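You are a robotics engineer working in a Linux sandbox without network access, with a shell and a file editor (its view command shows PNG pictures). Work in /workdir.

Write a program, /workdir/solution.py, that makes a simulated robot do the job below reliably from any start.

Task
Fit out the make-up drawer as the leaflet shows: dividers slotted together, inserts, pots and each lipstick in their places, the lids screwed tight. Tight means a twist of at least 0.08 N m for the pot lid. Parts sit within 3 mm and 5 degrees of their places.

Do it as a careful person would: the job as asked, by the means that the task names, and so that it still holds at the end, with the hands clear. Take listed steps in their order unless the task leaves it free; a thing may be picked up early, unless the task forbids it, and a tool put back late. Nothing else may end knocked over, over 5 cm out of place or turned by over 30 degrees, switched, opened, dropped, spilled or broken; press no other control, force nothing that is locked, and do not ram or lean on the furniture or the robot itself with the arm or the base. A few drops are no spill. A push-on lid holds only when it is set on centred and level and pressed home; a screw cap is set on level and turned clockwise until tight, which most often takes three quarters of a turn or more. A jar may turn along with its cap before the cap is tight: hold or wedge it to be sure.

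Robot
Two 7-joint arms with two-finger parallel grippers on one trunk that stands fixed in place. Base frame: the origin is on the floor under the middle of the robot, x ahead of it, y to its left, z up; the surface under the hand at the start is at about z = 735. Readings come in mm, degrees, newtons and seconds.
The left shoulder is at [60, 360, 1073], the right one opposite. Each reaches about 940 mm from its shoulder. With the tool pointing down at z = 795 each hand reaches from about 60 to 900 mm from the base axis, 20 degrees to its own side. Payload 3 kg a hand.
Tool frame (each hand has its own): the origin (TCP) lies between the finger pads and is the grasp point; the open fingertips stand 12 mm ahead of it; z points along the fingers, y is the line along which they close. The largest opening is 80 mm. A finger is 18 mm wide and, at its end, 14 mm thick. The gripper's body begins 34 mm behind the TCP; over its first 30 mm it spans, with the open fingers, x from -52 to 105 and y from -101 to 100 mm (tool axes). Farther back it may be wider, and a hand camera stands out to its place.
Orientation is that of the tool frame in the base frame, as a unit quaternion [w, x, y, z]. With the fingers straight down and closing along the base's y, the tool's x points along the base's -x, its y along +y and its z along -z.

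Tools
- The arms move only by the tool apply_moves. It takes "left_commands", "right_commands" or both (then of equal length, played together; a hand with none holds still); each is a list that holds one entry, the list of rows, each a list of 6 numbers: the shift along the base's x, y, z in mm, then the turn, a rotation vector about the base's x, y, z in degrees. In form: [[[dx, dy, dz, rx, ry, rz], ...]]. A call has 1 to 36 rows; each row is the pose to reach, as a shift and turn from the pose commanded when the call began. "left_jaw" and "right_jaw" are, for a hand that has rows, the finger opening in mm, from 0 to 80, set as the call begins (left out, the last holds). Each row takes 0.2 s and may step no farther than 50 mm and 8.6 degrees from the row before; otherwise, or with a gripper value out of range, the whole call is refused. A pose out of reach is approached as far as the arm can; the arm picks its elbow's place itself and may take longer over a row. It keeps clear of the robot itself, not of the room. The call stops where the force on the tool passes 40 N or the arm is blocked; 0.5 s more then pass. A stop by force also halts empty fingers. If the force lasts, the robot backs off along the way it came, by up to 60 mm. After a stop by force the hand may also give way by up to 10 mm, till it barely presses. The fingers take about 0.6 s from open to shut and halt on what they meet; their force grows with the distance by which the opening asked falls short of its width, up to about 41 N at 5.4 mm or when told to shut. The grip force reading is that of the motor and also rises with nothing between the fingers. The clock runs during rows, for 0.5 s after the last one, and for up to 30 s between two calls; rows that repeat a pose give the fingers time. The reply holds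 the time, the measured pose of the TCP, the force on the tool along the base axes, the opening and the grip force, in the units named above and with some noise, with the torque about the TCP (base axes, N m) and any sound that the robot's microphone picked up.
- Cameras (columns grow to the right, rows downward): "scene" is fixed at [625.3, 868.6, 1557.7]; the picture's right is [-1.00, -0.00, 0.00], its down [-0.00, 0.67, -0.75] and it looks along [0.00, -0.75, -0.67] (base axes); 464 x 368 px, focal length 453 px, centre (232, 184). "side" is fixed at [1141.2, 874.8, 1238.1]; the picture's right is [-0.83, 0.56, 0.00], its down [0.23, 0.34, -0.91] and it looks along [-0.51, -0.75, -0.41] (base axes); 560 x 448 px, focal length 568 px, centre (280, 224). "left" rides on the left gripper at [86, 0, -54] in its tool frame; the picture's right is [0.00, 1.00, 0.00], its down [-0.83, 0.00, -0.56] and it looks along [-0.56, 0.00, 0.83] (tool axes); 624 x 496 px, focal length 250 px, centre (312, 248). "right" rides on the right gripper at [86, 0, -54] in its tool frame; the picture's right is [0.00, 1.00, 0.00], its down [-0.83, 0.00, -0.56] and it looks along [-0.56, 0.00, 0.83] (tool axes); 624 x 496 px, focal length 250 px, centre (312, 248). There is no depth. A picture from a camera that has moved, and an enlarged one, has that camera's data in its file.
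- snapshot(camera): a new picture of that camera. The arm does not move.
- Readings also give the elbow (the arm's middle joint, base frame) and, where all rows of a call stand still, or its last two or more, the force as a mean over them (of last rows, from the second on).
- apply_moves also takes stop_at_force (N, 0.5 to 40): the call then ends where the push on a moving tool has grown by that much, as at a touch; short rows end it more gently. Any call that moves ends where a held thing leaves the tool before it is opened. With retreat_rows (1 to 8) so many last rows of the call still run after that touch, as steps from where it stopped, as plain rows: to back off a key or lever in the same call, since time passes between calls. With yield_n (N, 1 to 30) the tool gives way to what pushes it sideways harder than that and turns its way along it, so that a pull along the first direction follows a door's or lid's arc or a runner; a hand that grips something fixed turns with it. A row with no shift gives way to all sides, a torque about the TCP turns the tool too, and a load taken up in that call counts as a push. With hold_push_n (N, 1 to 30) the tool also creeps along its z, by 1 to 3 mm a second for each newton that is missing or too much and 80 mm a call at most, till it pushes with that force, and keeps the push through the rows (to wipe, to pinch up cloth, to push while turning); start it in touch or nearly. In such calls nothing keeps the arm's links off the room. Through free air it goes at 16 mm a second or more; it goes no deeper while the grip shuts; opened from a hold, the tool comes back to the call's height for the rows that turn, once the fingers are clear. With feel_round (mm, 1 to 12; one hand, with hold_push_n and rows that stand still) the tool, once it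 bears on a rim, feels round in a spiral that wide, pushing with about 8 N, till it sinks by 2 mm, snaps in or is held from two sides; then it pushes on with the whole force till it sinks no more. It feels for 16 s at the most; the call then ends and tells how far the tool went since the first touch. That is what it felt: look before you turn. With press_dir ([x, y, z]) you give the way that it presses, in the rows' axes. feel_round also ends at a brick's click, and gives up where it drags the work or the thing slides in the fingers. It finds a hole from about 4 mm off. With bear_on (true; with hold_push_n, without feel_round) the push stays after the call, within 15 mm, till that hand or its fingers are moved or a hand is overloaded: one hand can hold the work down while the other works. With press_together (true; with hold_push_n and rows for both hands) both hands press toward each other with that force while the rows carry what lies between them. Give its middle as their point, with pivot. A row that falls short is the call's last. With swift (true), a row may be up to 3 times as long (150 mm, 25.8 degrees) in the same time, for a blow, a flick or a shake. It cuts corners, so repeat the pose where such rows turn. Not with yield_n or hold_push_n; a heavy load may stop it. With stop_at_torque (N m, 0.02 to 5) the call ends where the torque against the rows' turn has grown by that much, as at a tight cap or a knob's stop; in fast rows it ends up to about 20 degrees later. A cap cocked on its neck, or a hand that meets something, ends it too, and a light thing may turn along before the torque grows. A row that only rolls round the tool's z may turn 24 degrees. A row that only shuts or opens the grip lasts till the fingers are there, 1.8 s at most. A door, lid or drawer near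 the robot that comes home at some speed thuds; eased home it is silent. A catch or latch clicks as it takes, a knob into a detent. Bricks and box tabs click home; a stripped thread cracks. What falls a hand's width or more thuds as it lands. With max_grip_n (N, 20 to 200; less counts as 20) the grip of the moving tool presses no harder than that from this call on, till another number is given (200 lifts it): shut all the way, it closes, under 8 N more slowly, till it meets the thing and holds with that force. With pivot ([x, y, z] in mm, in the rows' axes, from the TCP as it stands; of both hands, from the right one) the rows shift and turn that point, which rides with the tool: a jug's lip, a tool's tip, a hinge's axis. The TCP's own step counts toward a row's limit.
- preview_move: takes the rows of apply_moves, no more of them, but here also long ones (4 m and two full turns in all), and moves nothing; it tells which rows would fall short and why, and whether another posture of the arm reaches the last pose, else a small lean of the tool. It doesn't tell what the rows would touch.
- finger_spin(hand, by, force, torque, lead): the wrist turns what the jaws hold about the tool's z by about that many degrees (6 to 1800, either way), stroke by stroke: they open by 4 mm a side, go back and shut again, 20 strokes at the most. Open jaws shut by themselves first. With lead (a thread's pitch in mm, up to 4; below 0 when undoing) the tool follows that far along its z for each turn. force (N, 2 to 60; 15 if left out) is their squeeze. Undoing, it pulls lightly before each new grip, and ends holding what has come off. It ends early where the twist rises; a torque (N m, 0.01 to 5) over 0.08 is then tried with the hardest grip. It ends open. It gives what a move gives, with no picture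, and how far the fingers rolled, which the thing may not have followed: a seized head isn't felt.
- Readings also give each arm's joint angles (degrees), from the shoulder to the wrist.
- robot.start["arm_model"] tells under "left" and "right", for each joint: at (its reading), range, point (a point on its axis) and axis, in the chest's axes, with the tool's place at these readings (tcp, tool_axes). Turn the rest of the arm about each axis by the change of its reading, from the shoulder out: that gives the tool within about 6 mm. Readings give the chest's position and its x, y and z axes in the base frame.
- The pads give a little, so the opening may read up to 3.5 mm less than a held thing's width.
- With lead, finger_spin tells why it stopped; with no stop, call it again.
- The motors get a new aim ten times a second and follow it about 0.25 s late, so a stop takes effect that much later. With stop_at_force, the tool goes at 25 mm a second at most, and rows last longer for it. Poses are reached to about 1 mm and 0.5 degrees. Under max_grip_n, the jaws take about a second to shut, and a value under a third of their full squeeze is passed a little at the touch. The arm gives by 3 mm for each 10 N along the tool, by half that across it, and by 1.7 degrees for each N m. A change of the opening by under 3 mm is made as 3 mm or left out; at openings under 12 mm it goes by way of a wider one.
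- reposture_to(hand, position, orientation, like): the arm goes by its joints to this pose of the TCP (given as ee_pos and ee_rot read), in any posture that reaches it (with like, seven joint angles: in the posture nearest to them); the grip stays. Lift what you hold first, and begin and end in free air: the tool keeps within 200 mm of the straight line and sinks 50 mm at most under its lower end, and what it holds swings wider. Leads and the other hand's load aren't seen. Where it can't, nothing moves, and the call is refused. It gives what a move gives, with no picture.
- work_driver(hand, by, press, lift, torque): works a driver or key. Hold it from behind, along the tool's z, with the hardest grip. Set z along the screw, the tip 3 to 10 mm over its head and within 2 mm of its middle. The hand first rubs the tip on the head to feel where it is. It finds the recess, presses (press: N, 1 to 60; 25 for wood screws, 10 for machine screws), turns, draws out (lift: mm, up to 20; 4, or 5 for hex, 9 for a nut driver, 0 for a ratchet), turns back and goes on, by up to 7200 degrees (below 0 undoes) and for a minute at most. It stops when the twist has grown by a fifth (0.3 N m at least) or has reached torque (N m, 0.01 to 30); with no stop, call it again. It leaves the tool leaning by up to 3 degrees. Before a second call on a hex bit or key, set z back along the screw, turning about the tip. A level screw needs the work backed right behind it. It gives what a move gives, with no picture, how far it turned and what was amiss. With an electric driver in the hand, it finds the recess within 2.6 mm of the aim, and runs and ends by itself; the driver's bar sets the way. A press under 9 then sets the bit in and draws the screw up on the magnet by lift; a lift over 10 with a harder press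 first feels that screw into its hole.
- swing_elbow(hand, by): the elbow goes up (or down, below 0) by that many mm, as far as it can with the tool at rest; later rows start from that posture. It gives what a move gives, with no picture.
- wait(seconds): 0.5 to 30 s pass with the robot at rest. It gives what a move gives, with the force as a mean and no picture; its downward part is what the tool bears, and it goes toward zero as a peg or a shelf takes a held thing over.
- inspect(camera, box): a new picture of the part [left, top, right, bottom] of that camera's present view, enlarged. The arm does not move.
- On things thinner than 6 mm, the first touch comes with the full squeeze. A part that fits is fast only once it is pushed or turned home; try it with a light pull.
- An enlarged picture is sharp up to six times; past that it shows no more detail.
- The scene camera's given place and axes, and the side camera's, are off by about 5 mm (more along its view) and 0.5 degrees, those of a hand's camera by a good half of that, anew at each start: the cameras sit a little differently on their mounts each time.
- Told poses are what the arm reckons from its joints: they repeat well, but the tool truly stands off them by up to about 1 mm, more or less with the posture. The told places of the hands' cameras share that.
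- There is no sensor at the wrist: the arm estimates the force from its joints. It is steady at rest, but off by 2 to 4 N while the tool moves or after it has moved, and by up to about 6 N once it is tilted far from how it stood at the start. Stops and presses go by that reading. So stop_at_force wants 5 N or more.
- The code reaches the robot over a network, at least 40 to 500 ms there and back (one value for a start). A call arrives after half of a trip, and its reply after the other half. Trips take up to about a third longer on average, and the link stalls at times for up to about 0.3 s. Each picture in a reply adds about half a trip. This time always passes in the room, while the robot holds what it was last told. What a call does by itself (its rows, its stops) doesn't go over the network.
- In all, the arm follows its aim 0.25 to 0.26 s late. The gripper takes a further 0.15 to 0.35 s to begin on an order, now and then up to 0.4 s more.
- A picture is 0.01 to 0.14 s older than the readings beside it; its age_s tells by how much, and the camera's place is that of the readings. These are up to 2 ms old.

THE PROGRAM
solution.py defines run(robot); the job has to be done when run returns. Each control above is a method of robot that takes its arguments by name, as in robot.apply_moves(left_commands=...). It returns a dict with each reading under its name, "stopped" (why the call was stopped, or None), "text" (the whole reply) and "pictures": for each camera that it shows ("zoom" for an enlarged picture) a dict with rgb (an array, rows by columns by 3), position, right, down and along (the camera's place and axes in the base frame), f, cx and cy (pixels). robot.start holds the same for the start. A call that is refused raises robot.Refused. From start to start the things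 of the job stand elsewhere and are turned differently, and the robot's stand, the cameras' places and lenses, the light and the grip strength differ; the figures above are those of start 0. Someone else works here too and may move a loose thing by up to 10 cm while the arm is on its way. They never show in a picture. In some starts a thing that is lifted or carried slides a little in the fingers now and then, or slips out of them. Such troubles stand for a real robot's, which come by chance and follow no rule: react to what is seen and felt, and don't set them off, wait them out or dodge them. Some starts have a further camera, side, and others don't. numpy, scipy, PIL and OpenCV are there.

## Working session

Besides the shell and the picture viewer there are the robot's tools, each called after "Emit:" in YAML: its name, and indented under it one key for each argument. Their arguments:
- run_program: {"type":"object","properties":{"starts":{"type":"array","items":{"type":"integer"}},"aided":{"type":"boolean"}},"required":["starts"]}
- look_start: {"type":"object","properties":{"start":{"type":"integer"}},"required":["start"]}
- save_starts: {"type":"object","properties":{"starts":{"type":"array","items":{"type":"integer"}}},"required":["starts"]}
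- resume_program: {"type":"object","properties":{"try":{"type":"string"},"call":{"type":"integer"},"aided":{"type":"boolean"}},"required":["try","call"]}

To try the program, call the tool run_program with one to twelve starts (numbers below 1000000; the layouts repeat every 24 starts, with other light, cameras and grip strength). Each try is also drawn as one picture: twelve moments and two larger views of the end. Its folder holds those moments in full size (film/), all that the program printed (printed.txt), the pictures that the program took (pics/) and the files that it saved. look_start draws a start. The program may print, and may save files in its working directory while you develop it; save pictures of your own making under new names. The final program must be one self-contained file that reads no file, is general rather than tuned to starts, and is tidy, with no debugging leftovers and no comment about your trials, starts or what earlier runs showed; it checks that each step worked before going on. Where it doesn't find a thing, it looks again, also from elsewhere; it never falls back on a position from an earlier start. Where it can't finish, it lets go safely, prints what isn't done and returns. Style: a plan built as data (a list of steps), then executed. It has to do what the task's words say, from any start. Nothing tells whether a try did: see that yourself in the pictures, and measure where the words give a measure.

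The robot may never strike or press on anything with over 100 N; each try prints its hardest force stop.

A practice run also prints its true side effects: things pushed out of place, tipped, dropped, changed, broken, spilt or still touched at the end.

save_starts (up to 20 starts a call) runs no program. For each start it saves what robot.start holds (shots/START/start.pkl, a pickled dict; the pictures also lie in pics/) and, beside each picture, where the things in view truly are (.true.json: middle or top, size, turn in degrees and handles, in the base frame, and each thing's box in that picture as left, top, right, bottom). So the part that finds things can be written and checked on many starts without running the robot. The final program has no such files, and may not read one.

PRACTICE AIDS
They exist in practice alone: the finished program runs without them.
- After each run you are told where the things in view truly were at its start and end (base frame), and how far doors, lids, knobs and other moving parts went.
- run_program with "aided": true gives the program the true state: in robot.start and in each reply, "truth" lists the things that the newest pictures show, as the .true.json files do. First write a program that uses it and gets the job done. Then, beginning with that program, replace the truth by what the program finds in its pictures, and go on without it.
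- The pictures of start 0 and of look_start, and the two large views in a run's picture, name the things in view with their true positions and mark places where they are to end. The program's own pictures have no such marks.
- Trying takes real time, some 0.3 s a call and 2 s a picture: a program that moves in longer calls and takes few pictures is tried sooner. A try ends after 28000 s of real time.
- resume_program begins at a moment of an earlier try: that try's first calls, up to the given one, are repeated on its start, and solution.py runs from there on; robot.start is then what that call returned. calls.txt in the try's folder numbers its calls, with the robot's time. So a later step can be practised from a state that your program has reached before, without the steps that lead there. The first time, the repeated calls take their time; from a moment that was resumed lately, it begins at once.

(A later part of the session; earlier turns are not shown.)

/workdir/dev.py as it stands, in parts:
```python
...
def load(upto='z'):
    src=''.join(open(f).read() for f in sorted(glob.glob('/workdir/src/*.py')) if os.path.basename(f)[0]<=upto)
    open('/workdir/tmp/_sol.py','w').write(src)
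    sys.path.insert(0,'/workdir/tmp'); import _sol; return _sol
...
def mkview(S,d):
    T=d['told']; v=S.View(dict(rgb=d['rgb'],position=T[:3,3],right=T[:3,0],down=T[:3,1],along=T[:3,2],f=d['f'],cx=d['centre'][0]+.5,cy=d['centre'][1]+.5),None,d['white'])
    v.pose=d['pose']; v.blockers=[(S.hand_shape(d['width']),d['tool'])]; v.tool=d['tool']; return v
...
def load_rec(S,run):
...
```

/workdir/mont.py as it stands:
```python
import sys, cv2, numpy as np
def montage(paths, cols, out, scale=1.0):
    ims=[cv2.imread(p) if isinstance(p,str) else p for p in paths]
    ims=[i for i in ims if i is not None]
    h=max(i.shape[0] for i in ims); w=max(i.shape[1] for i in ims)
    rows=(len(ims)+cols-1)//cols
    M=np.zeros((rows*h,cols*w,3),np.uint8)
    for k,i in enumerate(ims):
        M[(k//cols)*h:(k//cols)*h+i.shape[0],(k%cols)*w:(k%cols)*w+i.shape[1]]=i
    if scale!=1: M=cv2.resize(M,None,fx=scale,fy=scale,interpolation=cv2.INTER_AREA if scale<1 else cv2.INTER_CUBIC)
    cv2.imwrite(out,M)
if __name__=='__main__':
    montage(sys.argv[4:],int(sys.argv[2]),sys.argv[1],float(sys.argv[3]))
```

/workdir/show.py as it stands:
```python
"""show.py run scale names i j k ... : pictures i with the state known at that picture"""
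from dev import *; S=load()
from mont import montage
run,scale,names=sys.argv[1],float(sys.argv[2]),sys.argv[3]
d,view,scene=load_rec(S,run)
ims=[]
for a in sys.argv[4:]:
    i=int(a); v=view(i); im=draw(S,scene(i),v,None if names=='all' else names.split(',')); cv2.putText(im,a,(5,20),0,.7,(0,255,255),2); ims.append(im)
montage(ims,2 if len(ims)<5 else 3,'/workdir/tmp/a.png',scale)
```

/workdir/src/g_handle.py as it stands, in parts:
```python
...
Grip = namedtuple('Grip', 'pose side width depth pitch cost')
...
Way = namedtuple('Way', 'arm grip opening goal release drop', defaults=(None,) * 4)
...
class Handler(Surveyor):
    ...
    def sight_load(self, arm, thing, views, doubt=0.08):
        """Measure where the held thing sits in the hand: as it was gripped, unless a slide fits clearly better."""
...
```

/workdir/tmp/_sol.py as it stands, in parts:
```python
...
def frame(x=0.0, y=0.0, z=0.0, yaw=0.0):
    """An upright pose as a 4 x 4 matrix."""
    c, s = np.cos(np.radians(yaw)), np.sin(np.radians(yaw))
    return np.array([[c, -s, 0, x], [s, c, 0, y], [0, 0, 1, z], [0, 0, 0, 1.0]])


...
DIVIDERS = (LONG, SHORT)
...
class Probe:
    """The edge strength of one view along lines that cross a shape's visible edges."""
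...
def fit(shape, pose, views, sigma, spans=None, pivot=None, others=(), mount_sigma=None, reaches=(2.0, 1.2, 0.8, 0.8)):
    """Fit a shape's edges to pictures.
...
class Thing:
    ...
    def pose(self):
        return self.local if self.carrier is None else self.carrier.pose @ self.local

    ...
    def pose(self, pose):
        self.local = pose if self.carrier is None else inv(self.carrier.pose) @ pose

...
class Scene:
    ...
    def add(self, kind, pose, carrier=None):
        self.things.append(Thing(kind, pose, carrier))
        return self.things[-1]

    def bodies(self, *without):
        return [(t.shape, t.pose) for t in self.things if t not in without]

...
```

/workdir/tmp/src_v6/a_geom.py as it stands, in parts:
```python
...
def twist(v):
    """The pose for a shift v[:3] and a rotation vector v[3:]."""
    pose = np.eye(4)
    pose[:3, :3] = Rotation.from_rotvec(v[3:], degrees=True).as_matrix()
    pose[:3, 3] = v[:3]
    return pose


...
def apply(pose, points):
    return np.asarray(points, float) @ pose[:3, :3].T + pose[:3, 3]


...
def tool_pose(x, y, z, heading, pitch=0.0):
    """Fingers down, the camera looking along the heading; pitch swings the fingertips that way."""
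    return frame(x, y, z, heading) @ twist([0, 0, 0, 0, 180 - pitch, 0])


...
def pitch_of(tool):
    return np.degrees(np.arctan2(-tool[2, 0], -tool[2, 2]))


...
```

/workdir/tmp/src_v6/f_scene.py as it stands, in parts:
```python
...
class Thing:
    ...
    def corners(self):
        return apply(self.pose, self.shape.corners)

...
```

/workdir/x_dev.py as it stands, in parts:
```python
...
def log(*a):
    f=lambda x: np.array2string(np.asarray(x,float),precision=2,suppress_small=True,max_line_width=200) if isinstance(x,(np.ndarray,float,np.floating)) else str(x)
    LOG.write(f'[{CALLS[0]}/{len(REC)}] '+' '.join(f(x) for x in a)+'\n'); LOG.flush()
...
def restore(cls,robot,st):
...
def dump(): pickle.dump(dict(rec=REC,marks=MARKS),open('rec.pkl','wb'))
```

View /workdir/runs/045_start16/film.png

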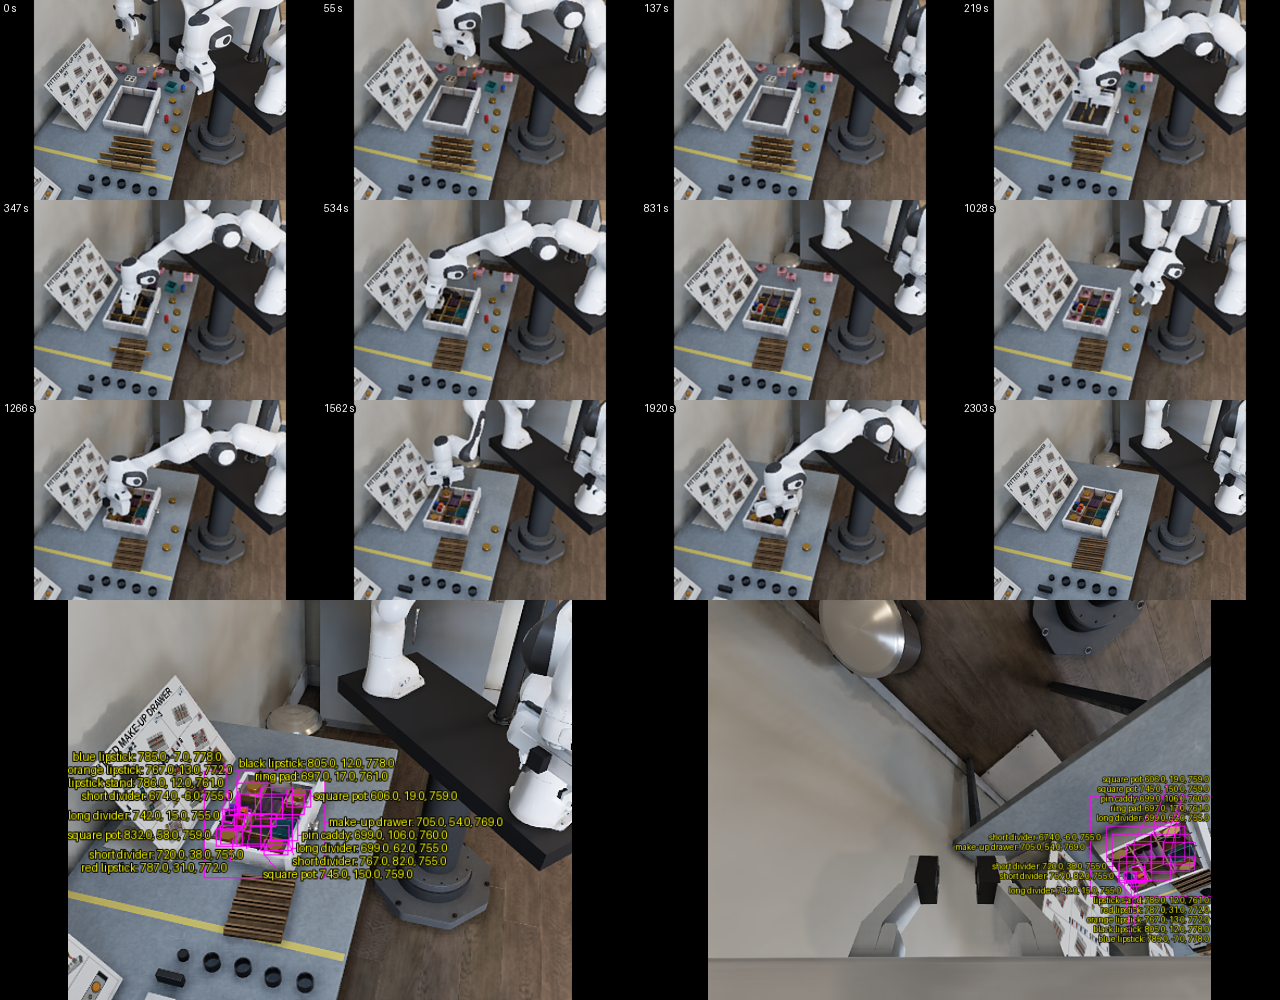

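```bash
cd /workdir; awk -F'[][/]' '$2>=405 && $2<=460' runs/045_start16/log.txt | cut -c1-200 | head -60; echo; awk -F'[][/]' '$2>=315 && $2<=345' runs/045_start15/log.txt | cut -c1-200; python3 show.py 045_start16 1 lipstick 162 163 164 165 170 171
```

```text
[409/160] load  [-0.09 -0.64  0.36 -0.    0.88 -0.14] 0.82 [ 0.32 -0.64  0.45 -0.02  1.89 -0.16] 0.88 78 16.5
[409/160] host lipstick stand [ 0.35 -0.62  0.24 -0.1   0.01  0.21] 0.97 180
[413/162] load  [ 0.24 -0.63  0.21  0.01  0.31 -0.12] 0.83 [ 0.21 -0.65  0.45 -0.09  1.9  -0.16] 0.89 75 16.5
[413/162] host lipstick stand [-0.04  0.22  0.12 -0.14  0.03 -0.03] 0.97 203
[413/162] miss [0.87 0.05 0.28]
[416/164] load SLID [ 0.43 -0.62  0.17  0.02  0.35 -0.17] 0.76 [ 0.65 -0.58 -4.12  0.04 -1.77  0.05] 0.93 74 16.5
[416/164] host lipstick stand [ 0.18  0.08  0.12 -0.14  0.04 -0.01] 0.98 204
[416/164] miss [2.78 0.03 4.34]
[419/166] load SLID [-0.17 -0.02 -0.03  0.04  0.06 -0.01] 0.86 [ 0.28 -0.05  4.45 -0.09  3.93 -0.62] 0.96 74 16.5
[419/166] host lipstick stand [-0.24  0.06 -0.04 -0.14  0.04 -0.  ] 0.98 208
[419/166] miss [3.13 0.35 4.45]
[422/168] load  [-0.19 -0.05  0.1  -0.07  0.01 -0.33] 0.81 [ 0.68 -0.   -3.65 -0.03  1.22 -0.08] 0.82 67 16.5
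[422/168] host lipstick stand [ 0.08 -0.26 -0.15 -0.16  0.03  0.03] 0.98 198
[422/168] miss [0.94 0.12 0.09]
[425/170] load SLID [-0.25 -0.04  0.12 -0.1  -0.   -0.31] 0.81 [ 0.89  0.03 -4.11  0.02 -0.13  0.06] 0.93 69 16.2
[425/170] host lipstick stand [ 0.11  0.11 -0.03 -0.15  0.02 -0.08] 0.99 198
[425/170] miss [1.5  0.39 4.11]
[428/172] load SLID [ 0.62 -0.    0.88  0.03  0.27 -0.44] 0.74 [-0.38 -0.34  3.71  0.05  2.9  -1.53] 0.99 101 16.2
[428/172] host lipstick stand [-0.21  0.14 -0.21 -0.15  0.03  0.05] 0.98 200
[428/172] miss [2.83 0.84 4.17]
[430/172] down 2.63 [ 1.63 -0.94  2.63 -0.19 -0.53 -0.29] [0.8 2.1 0.3]
[430/172] RETRY
[433/174] load SLID [-0.29  0.    0.23 -0.25 -0.59 -1.43] 0.86 [ 0.43 -0.17 -3.66  0.15 -2.05 -0.92] 0.95 111 16.2
[433/174] host lipstick stand [-0.71  1.44  0.1   0.02 -0.04  0.12] 0.94 145
[433/174] miss [1.39 0.76 1.04]
[436/176] load  [ 0.1  -0.02  0.03  0.02  0.32  0.04] 0.89 [-0.04  0.05  3.59 -0.22  2.49 -0.42] 0.96 116 16.2
[436/176] host lipstick stand [ 0.11 -0.11  0.11  0.01 -0.04 -0.03] 0.94 171
[436/176] miss [0.41 0.09 0.51]
[439/178] load SLID [ 0.2  -0.02  0.14 -0.02  0.54  0.11] 0.87 [-0.06  0.07  3.61 -0.32  2.33 -0.89] 0.95 103 16.2
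[439/178] host lipstick stand [-0.    0.24  0.22  0.04 -0.03  0.09] 0.95 176
[439/178] miss [1.74 0.2  4.05]
[442/180] load SLID [-0.29  0.07  0.18 -0.06 -0.46 -0.32] 0.85 [ 0.52  0.1  -3.65  0.01 -1.96  0.19] 0.95 93 16.2
[442/180] host lipstick stand [ 0.04 -0.18 -0.14 -0.02 -0.06 -0.27] 0.92 169
[442/180] miss [2.09 0.2  3.8 ]
[445/182] load SLID [ 0.27 -0.07  0.   -0.01  0.32 -1.05] 0.91 [-0.13 -0.02  3.56 -0.1   2.09 -0.27] 0.99 97 16.2
[445/182] host lipstick stand [-0.13  0.19 -0.01  0.03 -0.05  0.22] 0.94 177
[445/182] miss [2.18 0.24 3.43]
[448/184] load  [-0.24  0.02  0.14 -0.01 -0.28 -0.21] 0.88 [ 0.5   0.02 -3.53  0.07 -1.39  0.35] 0.95 97 16.2
[448/184] host lipstick stand [ 0.12 -0.24  0.17  0.02 -0.07 -0.02] 0.97 186
[448/184] miss [0.68 0.17 0.38]
[450/184] down 26.76 [ 0.17  0.33 26.76 -0.27  0.12  0.02] [ 1.5  0.6 -0.4]
[450/184] RETRY
[453/186] load SLID [-0.2   0.03  0.13  0.02 -0.36 -0.32] 0.88 [ 0.4  -0.02 -3.65  0.03 -2.41 -0.96] 0.96 113 16.2
[453/186] host lipstick stand [-0.04  0.22  0.26  0.04 -0.07 -0.09] 0.96 170
[453/186] miss [2.86 0.51 0.98]
[456/188] load  [ 0.15  0.01  0.01  0.02  0.2  -0.07] 0.9 [-0.33 -0.01  3.75  0.05  1.31  0.19] 0.94 109 16.2
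[456/188] host lipstick stand [ 0.13 -0.21  0.16  0.03 -0.07 -0.01] 0.96 192
[456/188] miss [0.05 0.18 0.54]
[457/188] down -2.18 [ 1.3  -0.01 -2.18  0.02 -0.41 -0.11] [2.1 0.4 2.4]

[318/122] host drawer [ 0.04  0.06 -0.08 -0.48 -0.12  0.08] 0.89 1388
[318/122] check ring pad [ 0.52 -0.43  1.15  0.03 -0.13 -0.26] 0.84 506
[318/122] == mark s8
[318/122] #### STEP 8 lipstick stand fit_in 231
[320/122] way lipstick stand right cost 7.94 at [-0.   -1.18 32.71] pitch -21 stretch [557, 698] 71 65 12.
[323/123] relook lipstick stand [-0.14 -0.53  0.   -0.   -0.   -0.07] 0.99 352
[324/124]   watch []
[326/125] relook lipstick stand [-0.23 -0.    0.   -0.    0.    0.02] 0.97 350
[327/125] grip lipstick stand [ 3.03 -1.53  0.85  0.    0.2  -0.19]
[329/125] TROUBLE lipstick stand the fingers did not get hold of the lipstick stand
[330/125] #### STEP 8 lipstick stand fit_in 239
[331/125] way lipstick stand right cost 8.94 at [-0.   -1.18 32.71] pitch -21 stretch [557, 698] 71 65 12.
[333/126] relook lipstick stand [ 0.06  0.16  0.   -0.   -0.   -0.05] 0.99 352
[334/127]   watch []
[335/127]   short right [-0.19 -0.07  0.13] [ 3.38 -1.1   0.39]
[337/128] relook lipstick stand [ 0.07 -0.3   0.   -0.    0.    0.05] 0.93 350
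[338/128] grip lipstick stand [ 2.34 -1.88  1.12 -0.02  0.19 -0.09]
[344/130] load  [-3.18  0.15  0.23 -0.06 -0.38 -0.08] 1. [-1.07  0.15  1.91 -0.06  6.6  -0.09] 0.65 601 56.7
[344/130] host drawer [ 1.98 -1.62  0.14  0.05  0.03 -0.14] 0.87 540
[345/130]   short right [ 0.28 -0.04  0.55] [ 3.21 -0.73  0.35]
```

View /workdir/tmp/a.png

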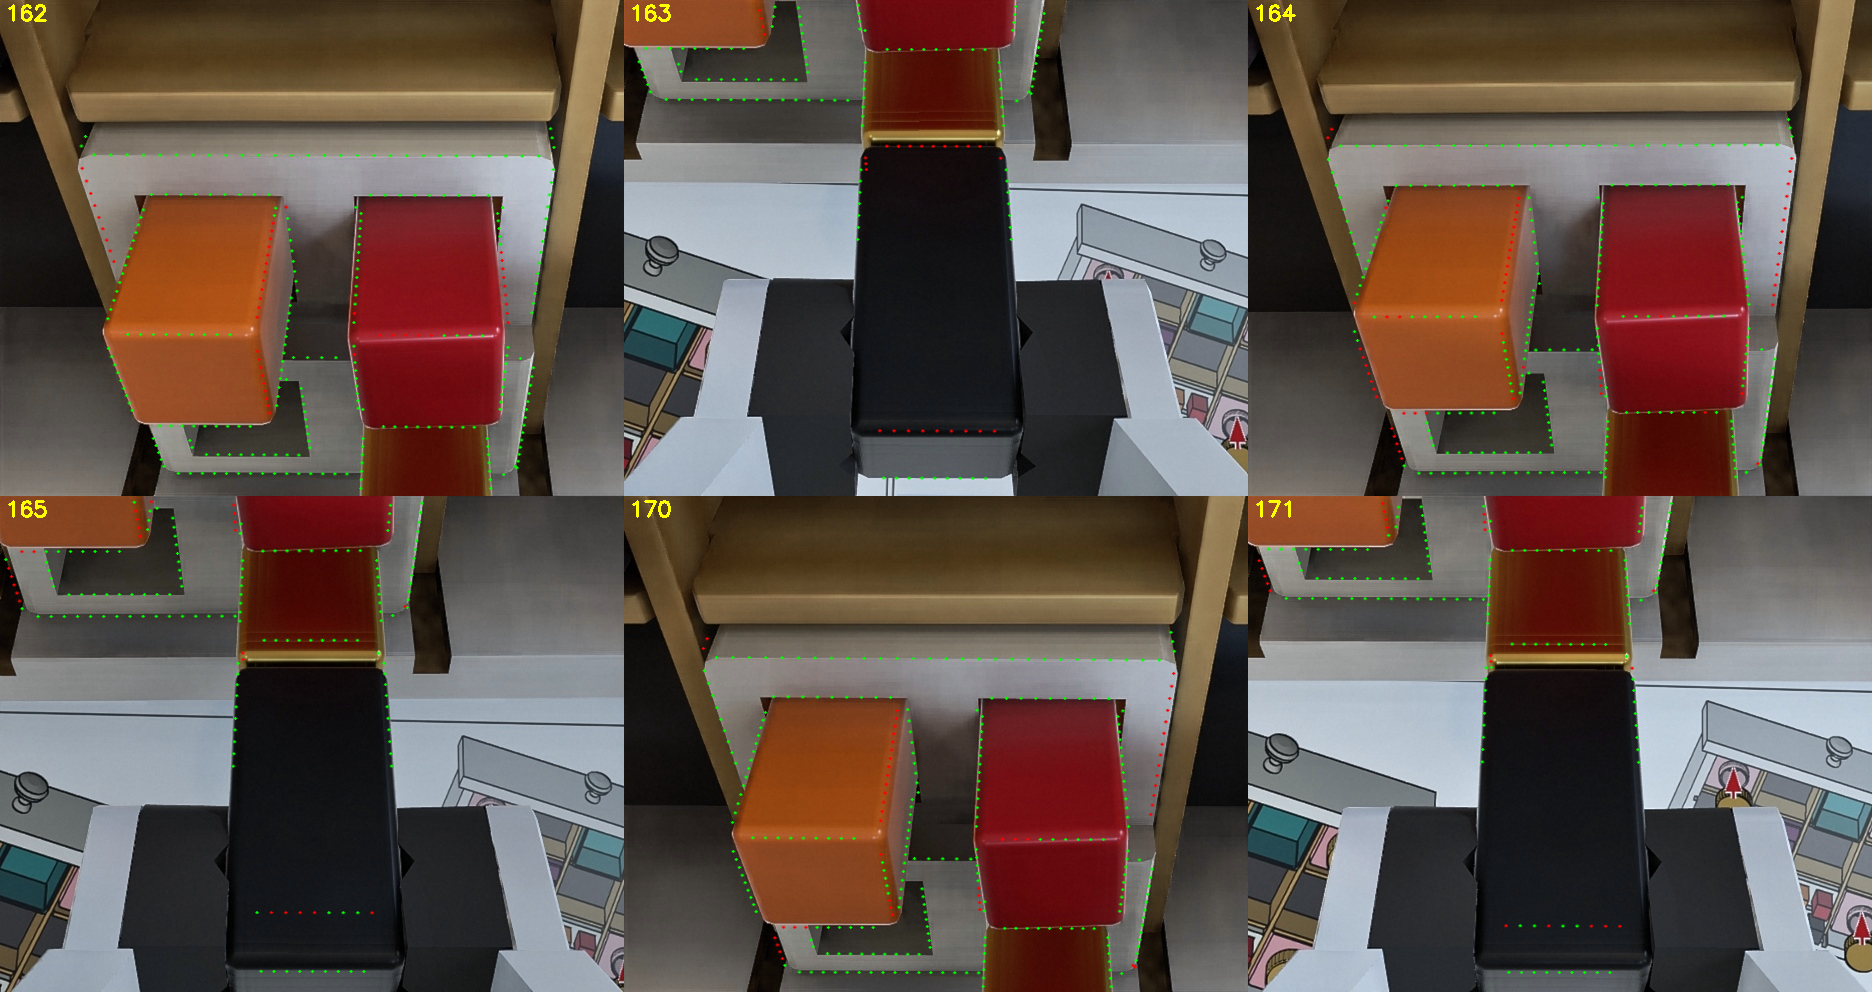

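```bash
cd /workdir; sed -n '322,330p;335,339p' runs/045_start15/calls.txt | cut -c1-260; grep -c "  short" runs/045_start1?/log.txt; grep -h "  short" runs/045_start1?/log.txt | head -30; grep -h "^.[0-9/]*. grip" runs/045_start1?/log.txt | awk '{print}' | python3 -c "
import sys,re,numpy as np
a=np.array([[float(x) for x in re.findall(r'\[([^\[\]]*)\]\s*$',l)[0].split()] for l in sys.stdin]); print(len(a),a.std(0).round(2),np.percentile(abs(a),[90,97,100],axis=0).round(2))"
```

```text
322 430.4 s apply_moves
323 430.5 s inspect
324 431.4 s snapshot
325 432.8 s apply_moves
326 432.9 s inspect
327 436.2 s apply_moves
328 437.8 s apply_moves
329 439.6 s apply_moves
330 442.0 s apply_moves
335 446.0 s apply_moves
336 447.1 s apply_moves
337 447.2 s inspect
338 450.6 s apply_moves
339 452.6 s apply_moves
runs/045_start15/log.txt:10
runs/045_start16/log.txt:13
runs/045_start17/log.txt:6
runs/045_start18/log.txt:2
[65/18]   short right [-0.26 -0.19  0.1 ] [ 3.25 -0.52 -0.4 ]
[105/34]   short left [-0.  0.  0.] [-0.7  0.3 -3.4]
[335/127]   short right [-0.19 -0.07  0.13] [ 3.38 -1.1   0.39]
[345/130]   short right [ 0.28 -0.04  0.55] [ 3.21 -0.73  0.35]
[361/138]   short right [-0.24  0.2   0.02] [ 3.25 -1.08  0.15]
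[383/145]   short left [-0.  0.  0.] [-0.6  0.2 -3.8]
[447/173]   short left [ 0. -0. -0.] [ 0.   0.3 -3. ]
[516/201]   short right [ 0.32 -0.16 -0.15] [ 2.21 -2.25 -0.1 ]
[562/219]   short left [ 0. -0. -0.] [-0.6  0.7 -2.9]
[1095/366]   short left [ 0.  0. -0.] [-0.5 -0.2 -3.2]
[19/5]   short right [-0.34 -0.23 -0.  ] [ 1.  -3.   0.2]
[555/225]   short right [-0. -0. -0.] [ 0.1 -0.5 -3.4]
[584/236]   short left [-0.  0. -0.] [-0.8 -0.4 -2.9]
[881/328]   short right [ 0.11 -0.04 -0.18] [ 2.   -2.37  0.2 ]
[907/339]   short right [0.33 0.1  0.07] [ 2.87 -1.39 -0.25]
[917/341]   short right [ 0.06 -0.22  0.1 ] [ 2.88 -1.36  0.06]
[927/343]   short right [ 0.41  0.24 -0.06] [ 3.24 -0.54 -0.29]
[937/345]   short right [-0.1   0.33 -0.07] [ 3.   -0.16 -0.14]
[947/347]   short right [0.11 0.03 0.22] [ 3.43 -1.22  0.38]
[954/349]   short right [ 0.35  0.09 -0.11] [ 3.3  -2.25  0.02]
[964/351]   short right [ 0.1  -0.24 -0.13] [ 3.3  -2.03  0.41]
[974/353]   short right [-0.   -0.    0.19] [ 2.57 -2.22  0.33]
[1009/361]   short right [-0.12 -0.32 -0.2 ] [ 3.04 -2.48  0.65]
[63/18]   short right [-0.18 -0.09 -0.16] [-2.16 -2.18 -0.6 ]
[335/126]   short right [-0. -0. -0.] [-0.4 -0.9 -3.5]
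[474/185]   short left [ 0. -0.  0.] [-0.4 -0.3 -3. ]
[527/207]   short left [0.24 0.57 0.  ] [-1.3  0.7 -2.8]
[554/218]   short left [-0.  0. -0.] [-0.5  0.1 -3.3]
[730/276]   short left [ 0.24  0.25 -0.  ] [-0.3  0.8 -3.4]
[10/2]   short right [ 0.34 -0.34  0.23] [-3.2  0.5  0.5]
81 [0.76 0.64 0.43 0.16 0.16 0.19] [[0.87 1.06 0.75 0.27 0.28 0.28]
 [2.23 1.53 0.99 0.34 0.34 0.38]
 [3.03 2.1  1.12 0.45 0.35 0.5 ]]
```

```bash
cd /workdir; cat > t35.py <<'E'
"""collect in-hand sightings -> tmp/inhand.pkl"""
from dev import *; S=load(); import re
out=[]
for run in sys.argv[1:]:
    d,view,scene=load_rec(S,run)
    L=open(f'runs/{run}/log.txt').read().splitlines()
    first={}
    for l in L:
        m=re.match(r'\[(\d+)/(\d+)\] load',l)
        if not m: continue
        n=int(m[2]); call=int(m[1]); idx=[i for i in (n-2,n-1) if d['rec'][i]['call']>=call-1]
        st=d['rec'][n-1]['state']; k=[i for i,t in enumerate(st['things']) if isinstance(t[2],str)][0]
        key=(k,st['things'][k][0]); g=first.setdefault(key,st['gripped'][k])
        out.append(dict(run=run,idx=idx,k=k,name=st['things'][k][0],gripped=g,state=st,recs=[{a:b for a,b in d['rec'][i].items() if a!='state'} for i in idx]))
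pickle.dump(out,open('tmp/inhand.pkl','wb')); from collections import Counter; print(Counter(o['name'] for o in out))
E
python3 t35.py 045_start15 045_start16 045_start17 045_start18
cat > t36.py <<'E'
"""in-hand fit under assumed slides: errors against the consensus"""
from dev import *; S=load(); load_rec(S,'045_start15'); S.log=lambda *a:None
import time,collections
A=pickle.load(open('tmp/inhand.pkl','rb')); pat=sys.argv[1]; stride=int(sys.argv[2])
A=[a for a in A if pat in a['name']][::stride]
slides=[(0,0,0),(0,3,0),(0,6,0),(1,9,4),(0,1,6),(-1,3,-6)]
res=collections.defaultdict(list); bad=[]; t0=time.time()
for a in A:
    V=[]
    for r in a['recs']:
        r=dict(r); r['rgb']=cv2.imdecode(r['jpg'],1); V.append(mkview(S,r))
    sc=S.restore(S.Job,None,a['state']); t=sc.things[a['k']]; arm=t.carrier; arm.pose=V[-1].tool
    pitch=S.pitch_of(np.linalg.inv(a['gripped'])); t.way=S.Way(arm,S.Grip(None,None,0,0,pitch,0))
    pivot=np.linalg.inv(S.tool_pose(0,0,0,0,pitch))
    ref=None; foot=t.shape.corners[t.shape.corners[:,2]<1]
    for sl in slides:
        t.gripped=pivot@S.twist([sl[0],0,sl[1],0,sl[2],0])@np.linalg.inv(pivot)@a['gripped']
        try: sc.sight_load(arm,t,V,*([9] if ref is None else []))
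        except S.Trouble: pass
        if ref is None:
            ref=t.pose; sc.sight_load(arm,t,V)
        e=abs(S.apply(np.linalg.inv(ref)@t.pose,foot)-foot).max(0); res[sl].append((e[:2].max(),e[2]))
        if e[:2].max()>1 or e[2]>2: bad.append((a['run'],a['idx'],sl,e.round(1)))
for sl,e in res.items():
    e=np.array(e); print(sl,len(e),'xy med %.2f p90 %.2f >1: %d'%(np.median(e[:,0]),np.percentile(e[:,0],90),(e[:,0]>1).sum()),' z med %.2f >2: %d'%(np.median(e[:,1]),(e[:,1]>2).sum()))
print(round(time.time()-t0),'s')
if len(sys.argv)>3:
    for b in bad: print(b)
E
python3 t36.py "e lipstick" 1; python3 t36.py "k lipstick" 1;  python3 t36.py "d lipstick" 1
```

```text
Counter({'lid': 92, 'short divider': 61, 'long divider': 60, 'pot': 48, 'black lipstick': 23, 'orange lipstick': 19, 'red lipstick': 16, 'pin caddy': 14, 'ring pad': 14, 'lipstick stand': 14, 'blue lipstick': 13})
(0, 0, 0) 32 xy med 0.00 p90 0.00 >1: 0  z med 0.00 >2: 0
(0, 3, 0) 32 xy med 0.31 p90 1.56 >1: 10  z med 0.39 >2: 4
(0, 6, 0) 32 xy med 0.22 p90 0.70 >1: 0  z med 0.16 >2: 0
(1, 9, 4) 32 xy med 0.12 p90 0.57 >1: 1  z med 0.43 >2: 0
(0, 1, 6) 32 xy med 0.31 p90 3.22 >1: 9  z med 0.22 >2: 0
(-1, 3, -6) 32 xy med 0.28 p90 0.76 >1: 3  z med 0.31 >2: 5
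33 s
(0, 0, 0) 23 xy med 0.00 p90 1.70 >1: 5  z med 0.00 >2: 1
(0, 3, 0) 23 xy med 1.28 p90 2.05 >1: 16  z med 2.29 >2: 12
(0, 6, 0) 23 xy med 1.27 p90 1.91 >1: 14  z med 0.45 >2: 6
(1, 9, 4) 23 xy med 1.03 p90 1.96 >1: 13  z med 0.35 >2: 3
(0, 1, 6) 23 xy med 2.44 p90 3.56 >1: 19  z med 0.73 >2: 1
(-1, 3, -6) 23 xy med 1.89 p90 2.20 >1: 16  z med 0.63 >2: 7
18 s
(0, 0, 0) 16 xy med 0.00 p90 0.04 >1: 0  z med 0.00 >2: 0
(0, 3, 0) 16 xy med 0.98 p90 1.48 >1: 8  z med 1.25 >2: 5
(0, 6, 0) 16 xy med 0.10 p90 0.80 >1: 2  z med 0.13 >2: 0
(1, 9, 4) 16 xy med 0.19 p90 0.36 >1: 0  z med 0.28 >2: 0
(0, 1, 6) 16 xy med 2.44 p90 4.78 >1: 9  z med 0.86 >2: 1
(-1, 3, -6) 16 xy med 0.20 p90 1.05 >1: 2  z med 0.33 >2: 2
15 s
```

```bash
cd /workdir; cat > t37.py <<'E'
"""dump hypotheses (score, contrast, error) for in-hand fits"""
from dev import *; S=load(); load_rec(S,'045_start15'); S.log=lambda *a:None
from _sol import *
import time,collections
A=pickle.load(open('tmp/inhand.pkl','rb'))
def contrast(shape,pose,views,others):
    G=[]
    for v in views:
        p=Probe(v,shape,pose,1.0,others)
        if p.count:
            off=abs(np.arange(-p.half-1,p.half+2)*p.step[:,None])
            G.append(np.c_[[(p.strength*np.exp(-(off/np.hypot(w*p.scale,1)[:,None])**2)).max(1) for w in (.5,.9)]].T)
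    G=np.vstack(G) if G else np.zeros((1,2))
    return [float((G[:,j]/(G[:,j]+k)).mean()) for j in (0,1) for k in (3,8,16)]
slides=[(0,0,0),(0,3,0),(0,6,0),(1,9,4),(0,1,6),(-1,3,-6)]
out=[]; cnt=collections.Counter()
for a in A:
    cnt[a['name']]+=1
    if 'lipstick' not in a['name'] or 'stand' in a['name']:
        if cnt[a['name']]%{'lid':5,'pot':3,'short divider':4,'long divider':4}.get(a['name'],2): continue
    V=[]
    for r in a['recs']:
        r=dict(r); r['rgb']=cv2.imdecode(r['jpg'],1); V.append(mkview(S,r))
    sc=S.restore(S.Job,None,a['state']); t=sc.things[a['k']]; arm=t.carrier; arm.pose=V[-1].tool
    pitch=S.pitch_of(inv(a['gripped'])); lp=inv(S.tool_pose(0,0,0,0,pitch)); pivot=arm.pose@lp
    foot=t.shape.corners[t.shape.corners[:,2]<1]; others=sc.bodies(t); ref=None
    sigma = [1, 0.7, 0.3, 0.2, 0.2, 0.5] if t.kind in DIVIDERS else [1, 0.7, 0.7, 0.5, 1, 2]
    for sl in slides:
        start=arm.pose@lp@twist([sl[0],0,sl[1],0,sl[2],0])@inv(lp)@a['gripped']
        F=[fit(t.shape,start,V,sigma,[2,t.kind not in DIVIDERS,0,0,0,0],pivot,others)]
        F+=[fit(t.shape, pivot @ frame(z=-down) @ inv(pivot) @ start, V, np.add(sigma, [0, 0, 2, 0, 2, 0]),[0, 1, 3, 0, 8, 0], pivot, others) for down in (-2, 2, 7, 12)]
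        if ref is None: ref=F[0].pose
        rows=[]
        for f in F:
            e=abs(apply(inv(ref)@f.pose,foot)-foot).max(0); m=abs(apply(inv(F[0].pose)@f.pose,foot)-foot).max()
            rows.append([e[:2].max(),e[2],m,f.score,f.count]+contrast(t.shape,f.pose,V,others))
        out.append((a['name'],sl,np.array(rows)))
pickle.dump(out,open('tmp/hyp.pkl','wb'))
E
time python3 t37.py
cat > t38.py <<'E'
import pickle,numpy as np,collections
H=pickle.load(open('/workdir/tmp/hyp.pkl','rb'))
def ev(name,pick):
    r=collections.defaultdict(lambda:[0,0,0,0])
    for n,sl,R in H:
        g='lip' if 'lipstick' in n and 'stand' not in n else 'div' if 'divider' in n else 'lid' if n=='lid' else 'box'
        k=pick(R); bad=R[k,0]>1 or R[k,1]>2; j=2*(sl!=(0,0,0)); r[g][j]+=bad; r[g][j+1]+=1
    print('%-22s'%name,'  '.join('%s %d/%d %d/%d'%(g,*v) for g,v in sorted(r.items())))
def rule(f,doubt):
    def pick(R):
        s=f(R); k=1+s[1:].argmax(); return k if s[k]>s[0]+doubt else 0
    return pick
ev('oracle',lambda R:(R[:,0]+R[:,1]/2).argmin())
for d in (.04,.08,.12): ev(f'score {d}',rule(lambda R:R[:,3],d))
for c in range(5,11):
    for d in (0.02,.05,.08): ev(f'logc{c} {d}',rule(lambda R:np.log(R[:,c]),d))
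for c in (6,7,9,10):
    for d in (.06,.12,.18): ev(f'both{c} {d}',rule(lambda R:np.log(R[:,c]*R[:,3]+1e-6),d))
E
python3 t38.py
```

```text
oracle                 box 0/37 11/185  div 0/30 114/150  lid 0/18 11/90  lip 0/71 52/355
score 0.04             box 0/37 12/185  div 9/30 129/150  lid 0/18 17/90  lip 8/71 106/355
score 0.08             box 0/37 25/185  div 4/30 133/150  lid 0/18 17/90  lip 5/71 125/355
score 0.12             box 0/37 32/185  div 2/30 138/150  lid 0/18 21/90  lip 4/71 165/355
logc5 0.02             box 0/37 13/185  div 5/30 130/150  lid 0/18 16/90  lip 2/71 89/355
logc5 0.05             box 0/37 25/185  div 3/30 132/150  lid 0/18 18/90  lip 0/71 126/355
logc5 0.08             box 0/37 39/185  div 3/30 135/150  lid 0/18 23/90  lip 0/71 160/355
logc6 0.02             box 0/37 11/185  div 5/30 131/150  lid 0/18 16/90  lip 7/71 81/355
logc6 0.05             box 0/37 18/185  div 3/30 133/150  lid 0/18 16/90  lip 0/71 101/355
logc6 0.08             box 0/37 27/185  div 3/30 135/150  lid 0/18 16/90  lip 0/71 138/355
logc7 0.02             box 0/37 11/185  div 8/30 131/150  lid 0/18 16/90  lip 12/71 78/355
logc7 0.05             box 0/37 15/185  div 3/30 132/150  lid 0/18 16/90  lip 0/71 96/355
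logc7 0.08             box 0/37 24/185  div 3/30 135/150  lid 0/18 16/90  lip 0/71 127/355
logc8 0.02             box 0/37 20/185  div 5/30 131/150  lid 0/18 27/90  lip 0/71 131/355
logc8 0.05             box 0/37 42/185  div 3/30 132/150  lid 0/18 32/90  lip 0/71 170/355
logc8 0.08             box 0/37 52/185  div 2/30 136/150  lid 0/18 41/90  lip 0/71 180/355
logc9 0.02             box 0/37 16/185  div 7/30 132/150  lid 0/18 22/90  lip 2/71 107/355
logc9 0.05             box 0/37 35/185  div 3/30 134/150  lid 0/18 27/90  lip 0/71 144/355
logc9 0.08             box 0/37 42/185  div 3/30 136/150  lid 0/18 31/90  lip 0/71 170/355
logc10 0.02            box 0/37 13/185  div 8/30 132/150  lid 0/18 18/90  lip 5/71 95/355
logc10 0.05            box 0/37 25/185  div 3/30 134/150  lid 0/18 21/90  lip 0/71 135/355
logc10 0.08            box 0/37 39/185  div 3/30 136/150  lid 0/18 24/90  lip 0/71 157/355
both6 0.06             box 0/37 11/185  div 7/30 130/150  lid 0/18 16/90  lip 5/71 87/355
both6 0.12             box 0/37 20/185  div 4/30 133/150  lid 0/18 16/90  lip 5/71 99/355
both6 0.18             box 0/37 27/185  div 4/30 135/150  lid 0/18 16/90  lip 2/71 128/355
both7 0.06             box 0/37 11/185  div 8/30 129/150  lid 0/18 16/90  lip 7/71 87/355
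both7 0.12             box 0/37 20/185  div 4/30 132/150  lid 0/18 16/90  lip 5/71 100/355
both7 0.18             box 0/37 24/185  div 4/30 134/150  lid 0/18 16/90  lip 3/71 128/355
both9 0.06             box 0/37 11/185  div 6/30 130/150  lid 0/18 16/90  lip 5/71 94/355
both9 0.12             box 0/37 22/185  div 4/30 133/150  lid 0/18 16/90  lip 5/71 116/355
both9 0.18             box 0/37 30/185  div 4/30 135/150  lid 0/18 19/90  lip 2/71 151/355
both10 0.06            box 0/37 11/185  div 7/30 130/150  lid 0/18 16/90  lip 5/71 93/355
both10 0.12            box 0/37 21/185  div 4/30 133/150  lid 0/18 16/90  lip 5/71 114/355
both10 0.18            box 0/37 30/185  div 4/30 134/150  lid 0/18 16/90  lip 2/71 144/355
real	2m57.385s
user	4m22.958s
sys	0m0.747s
```

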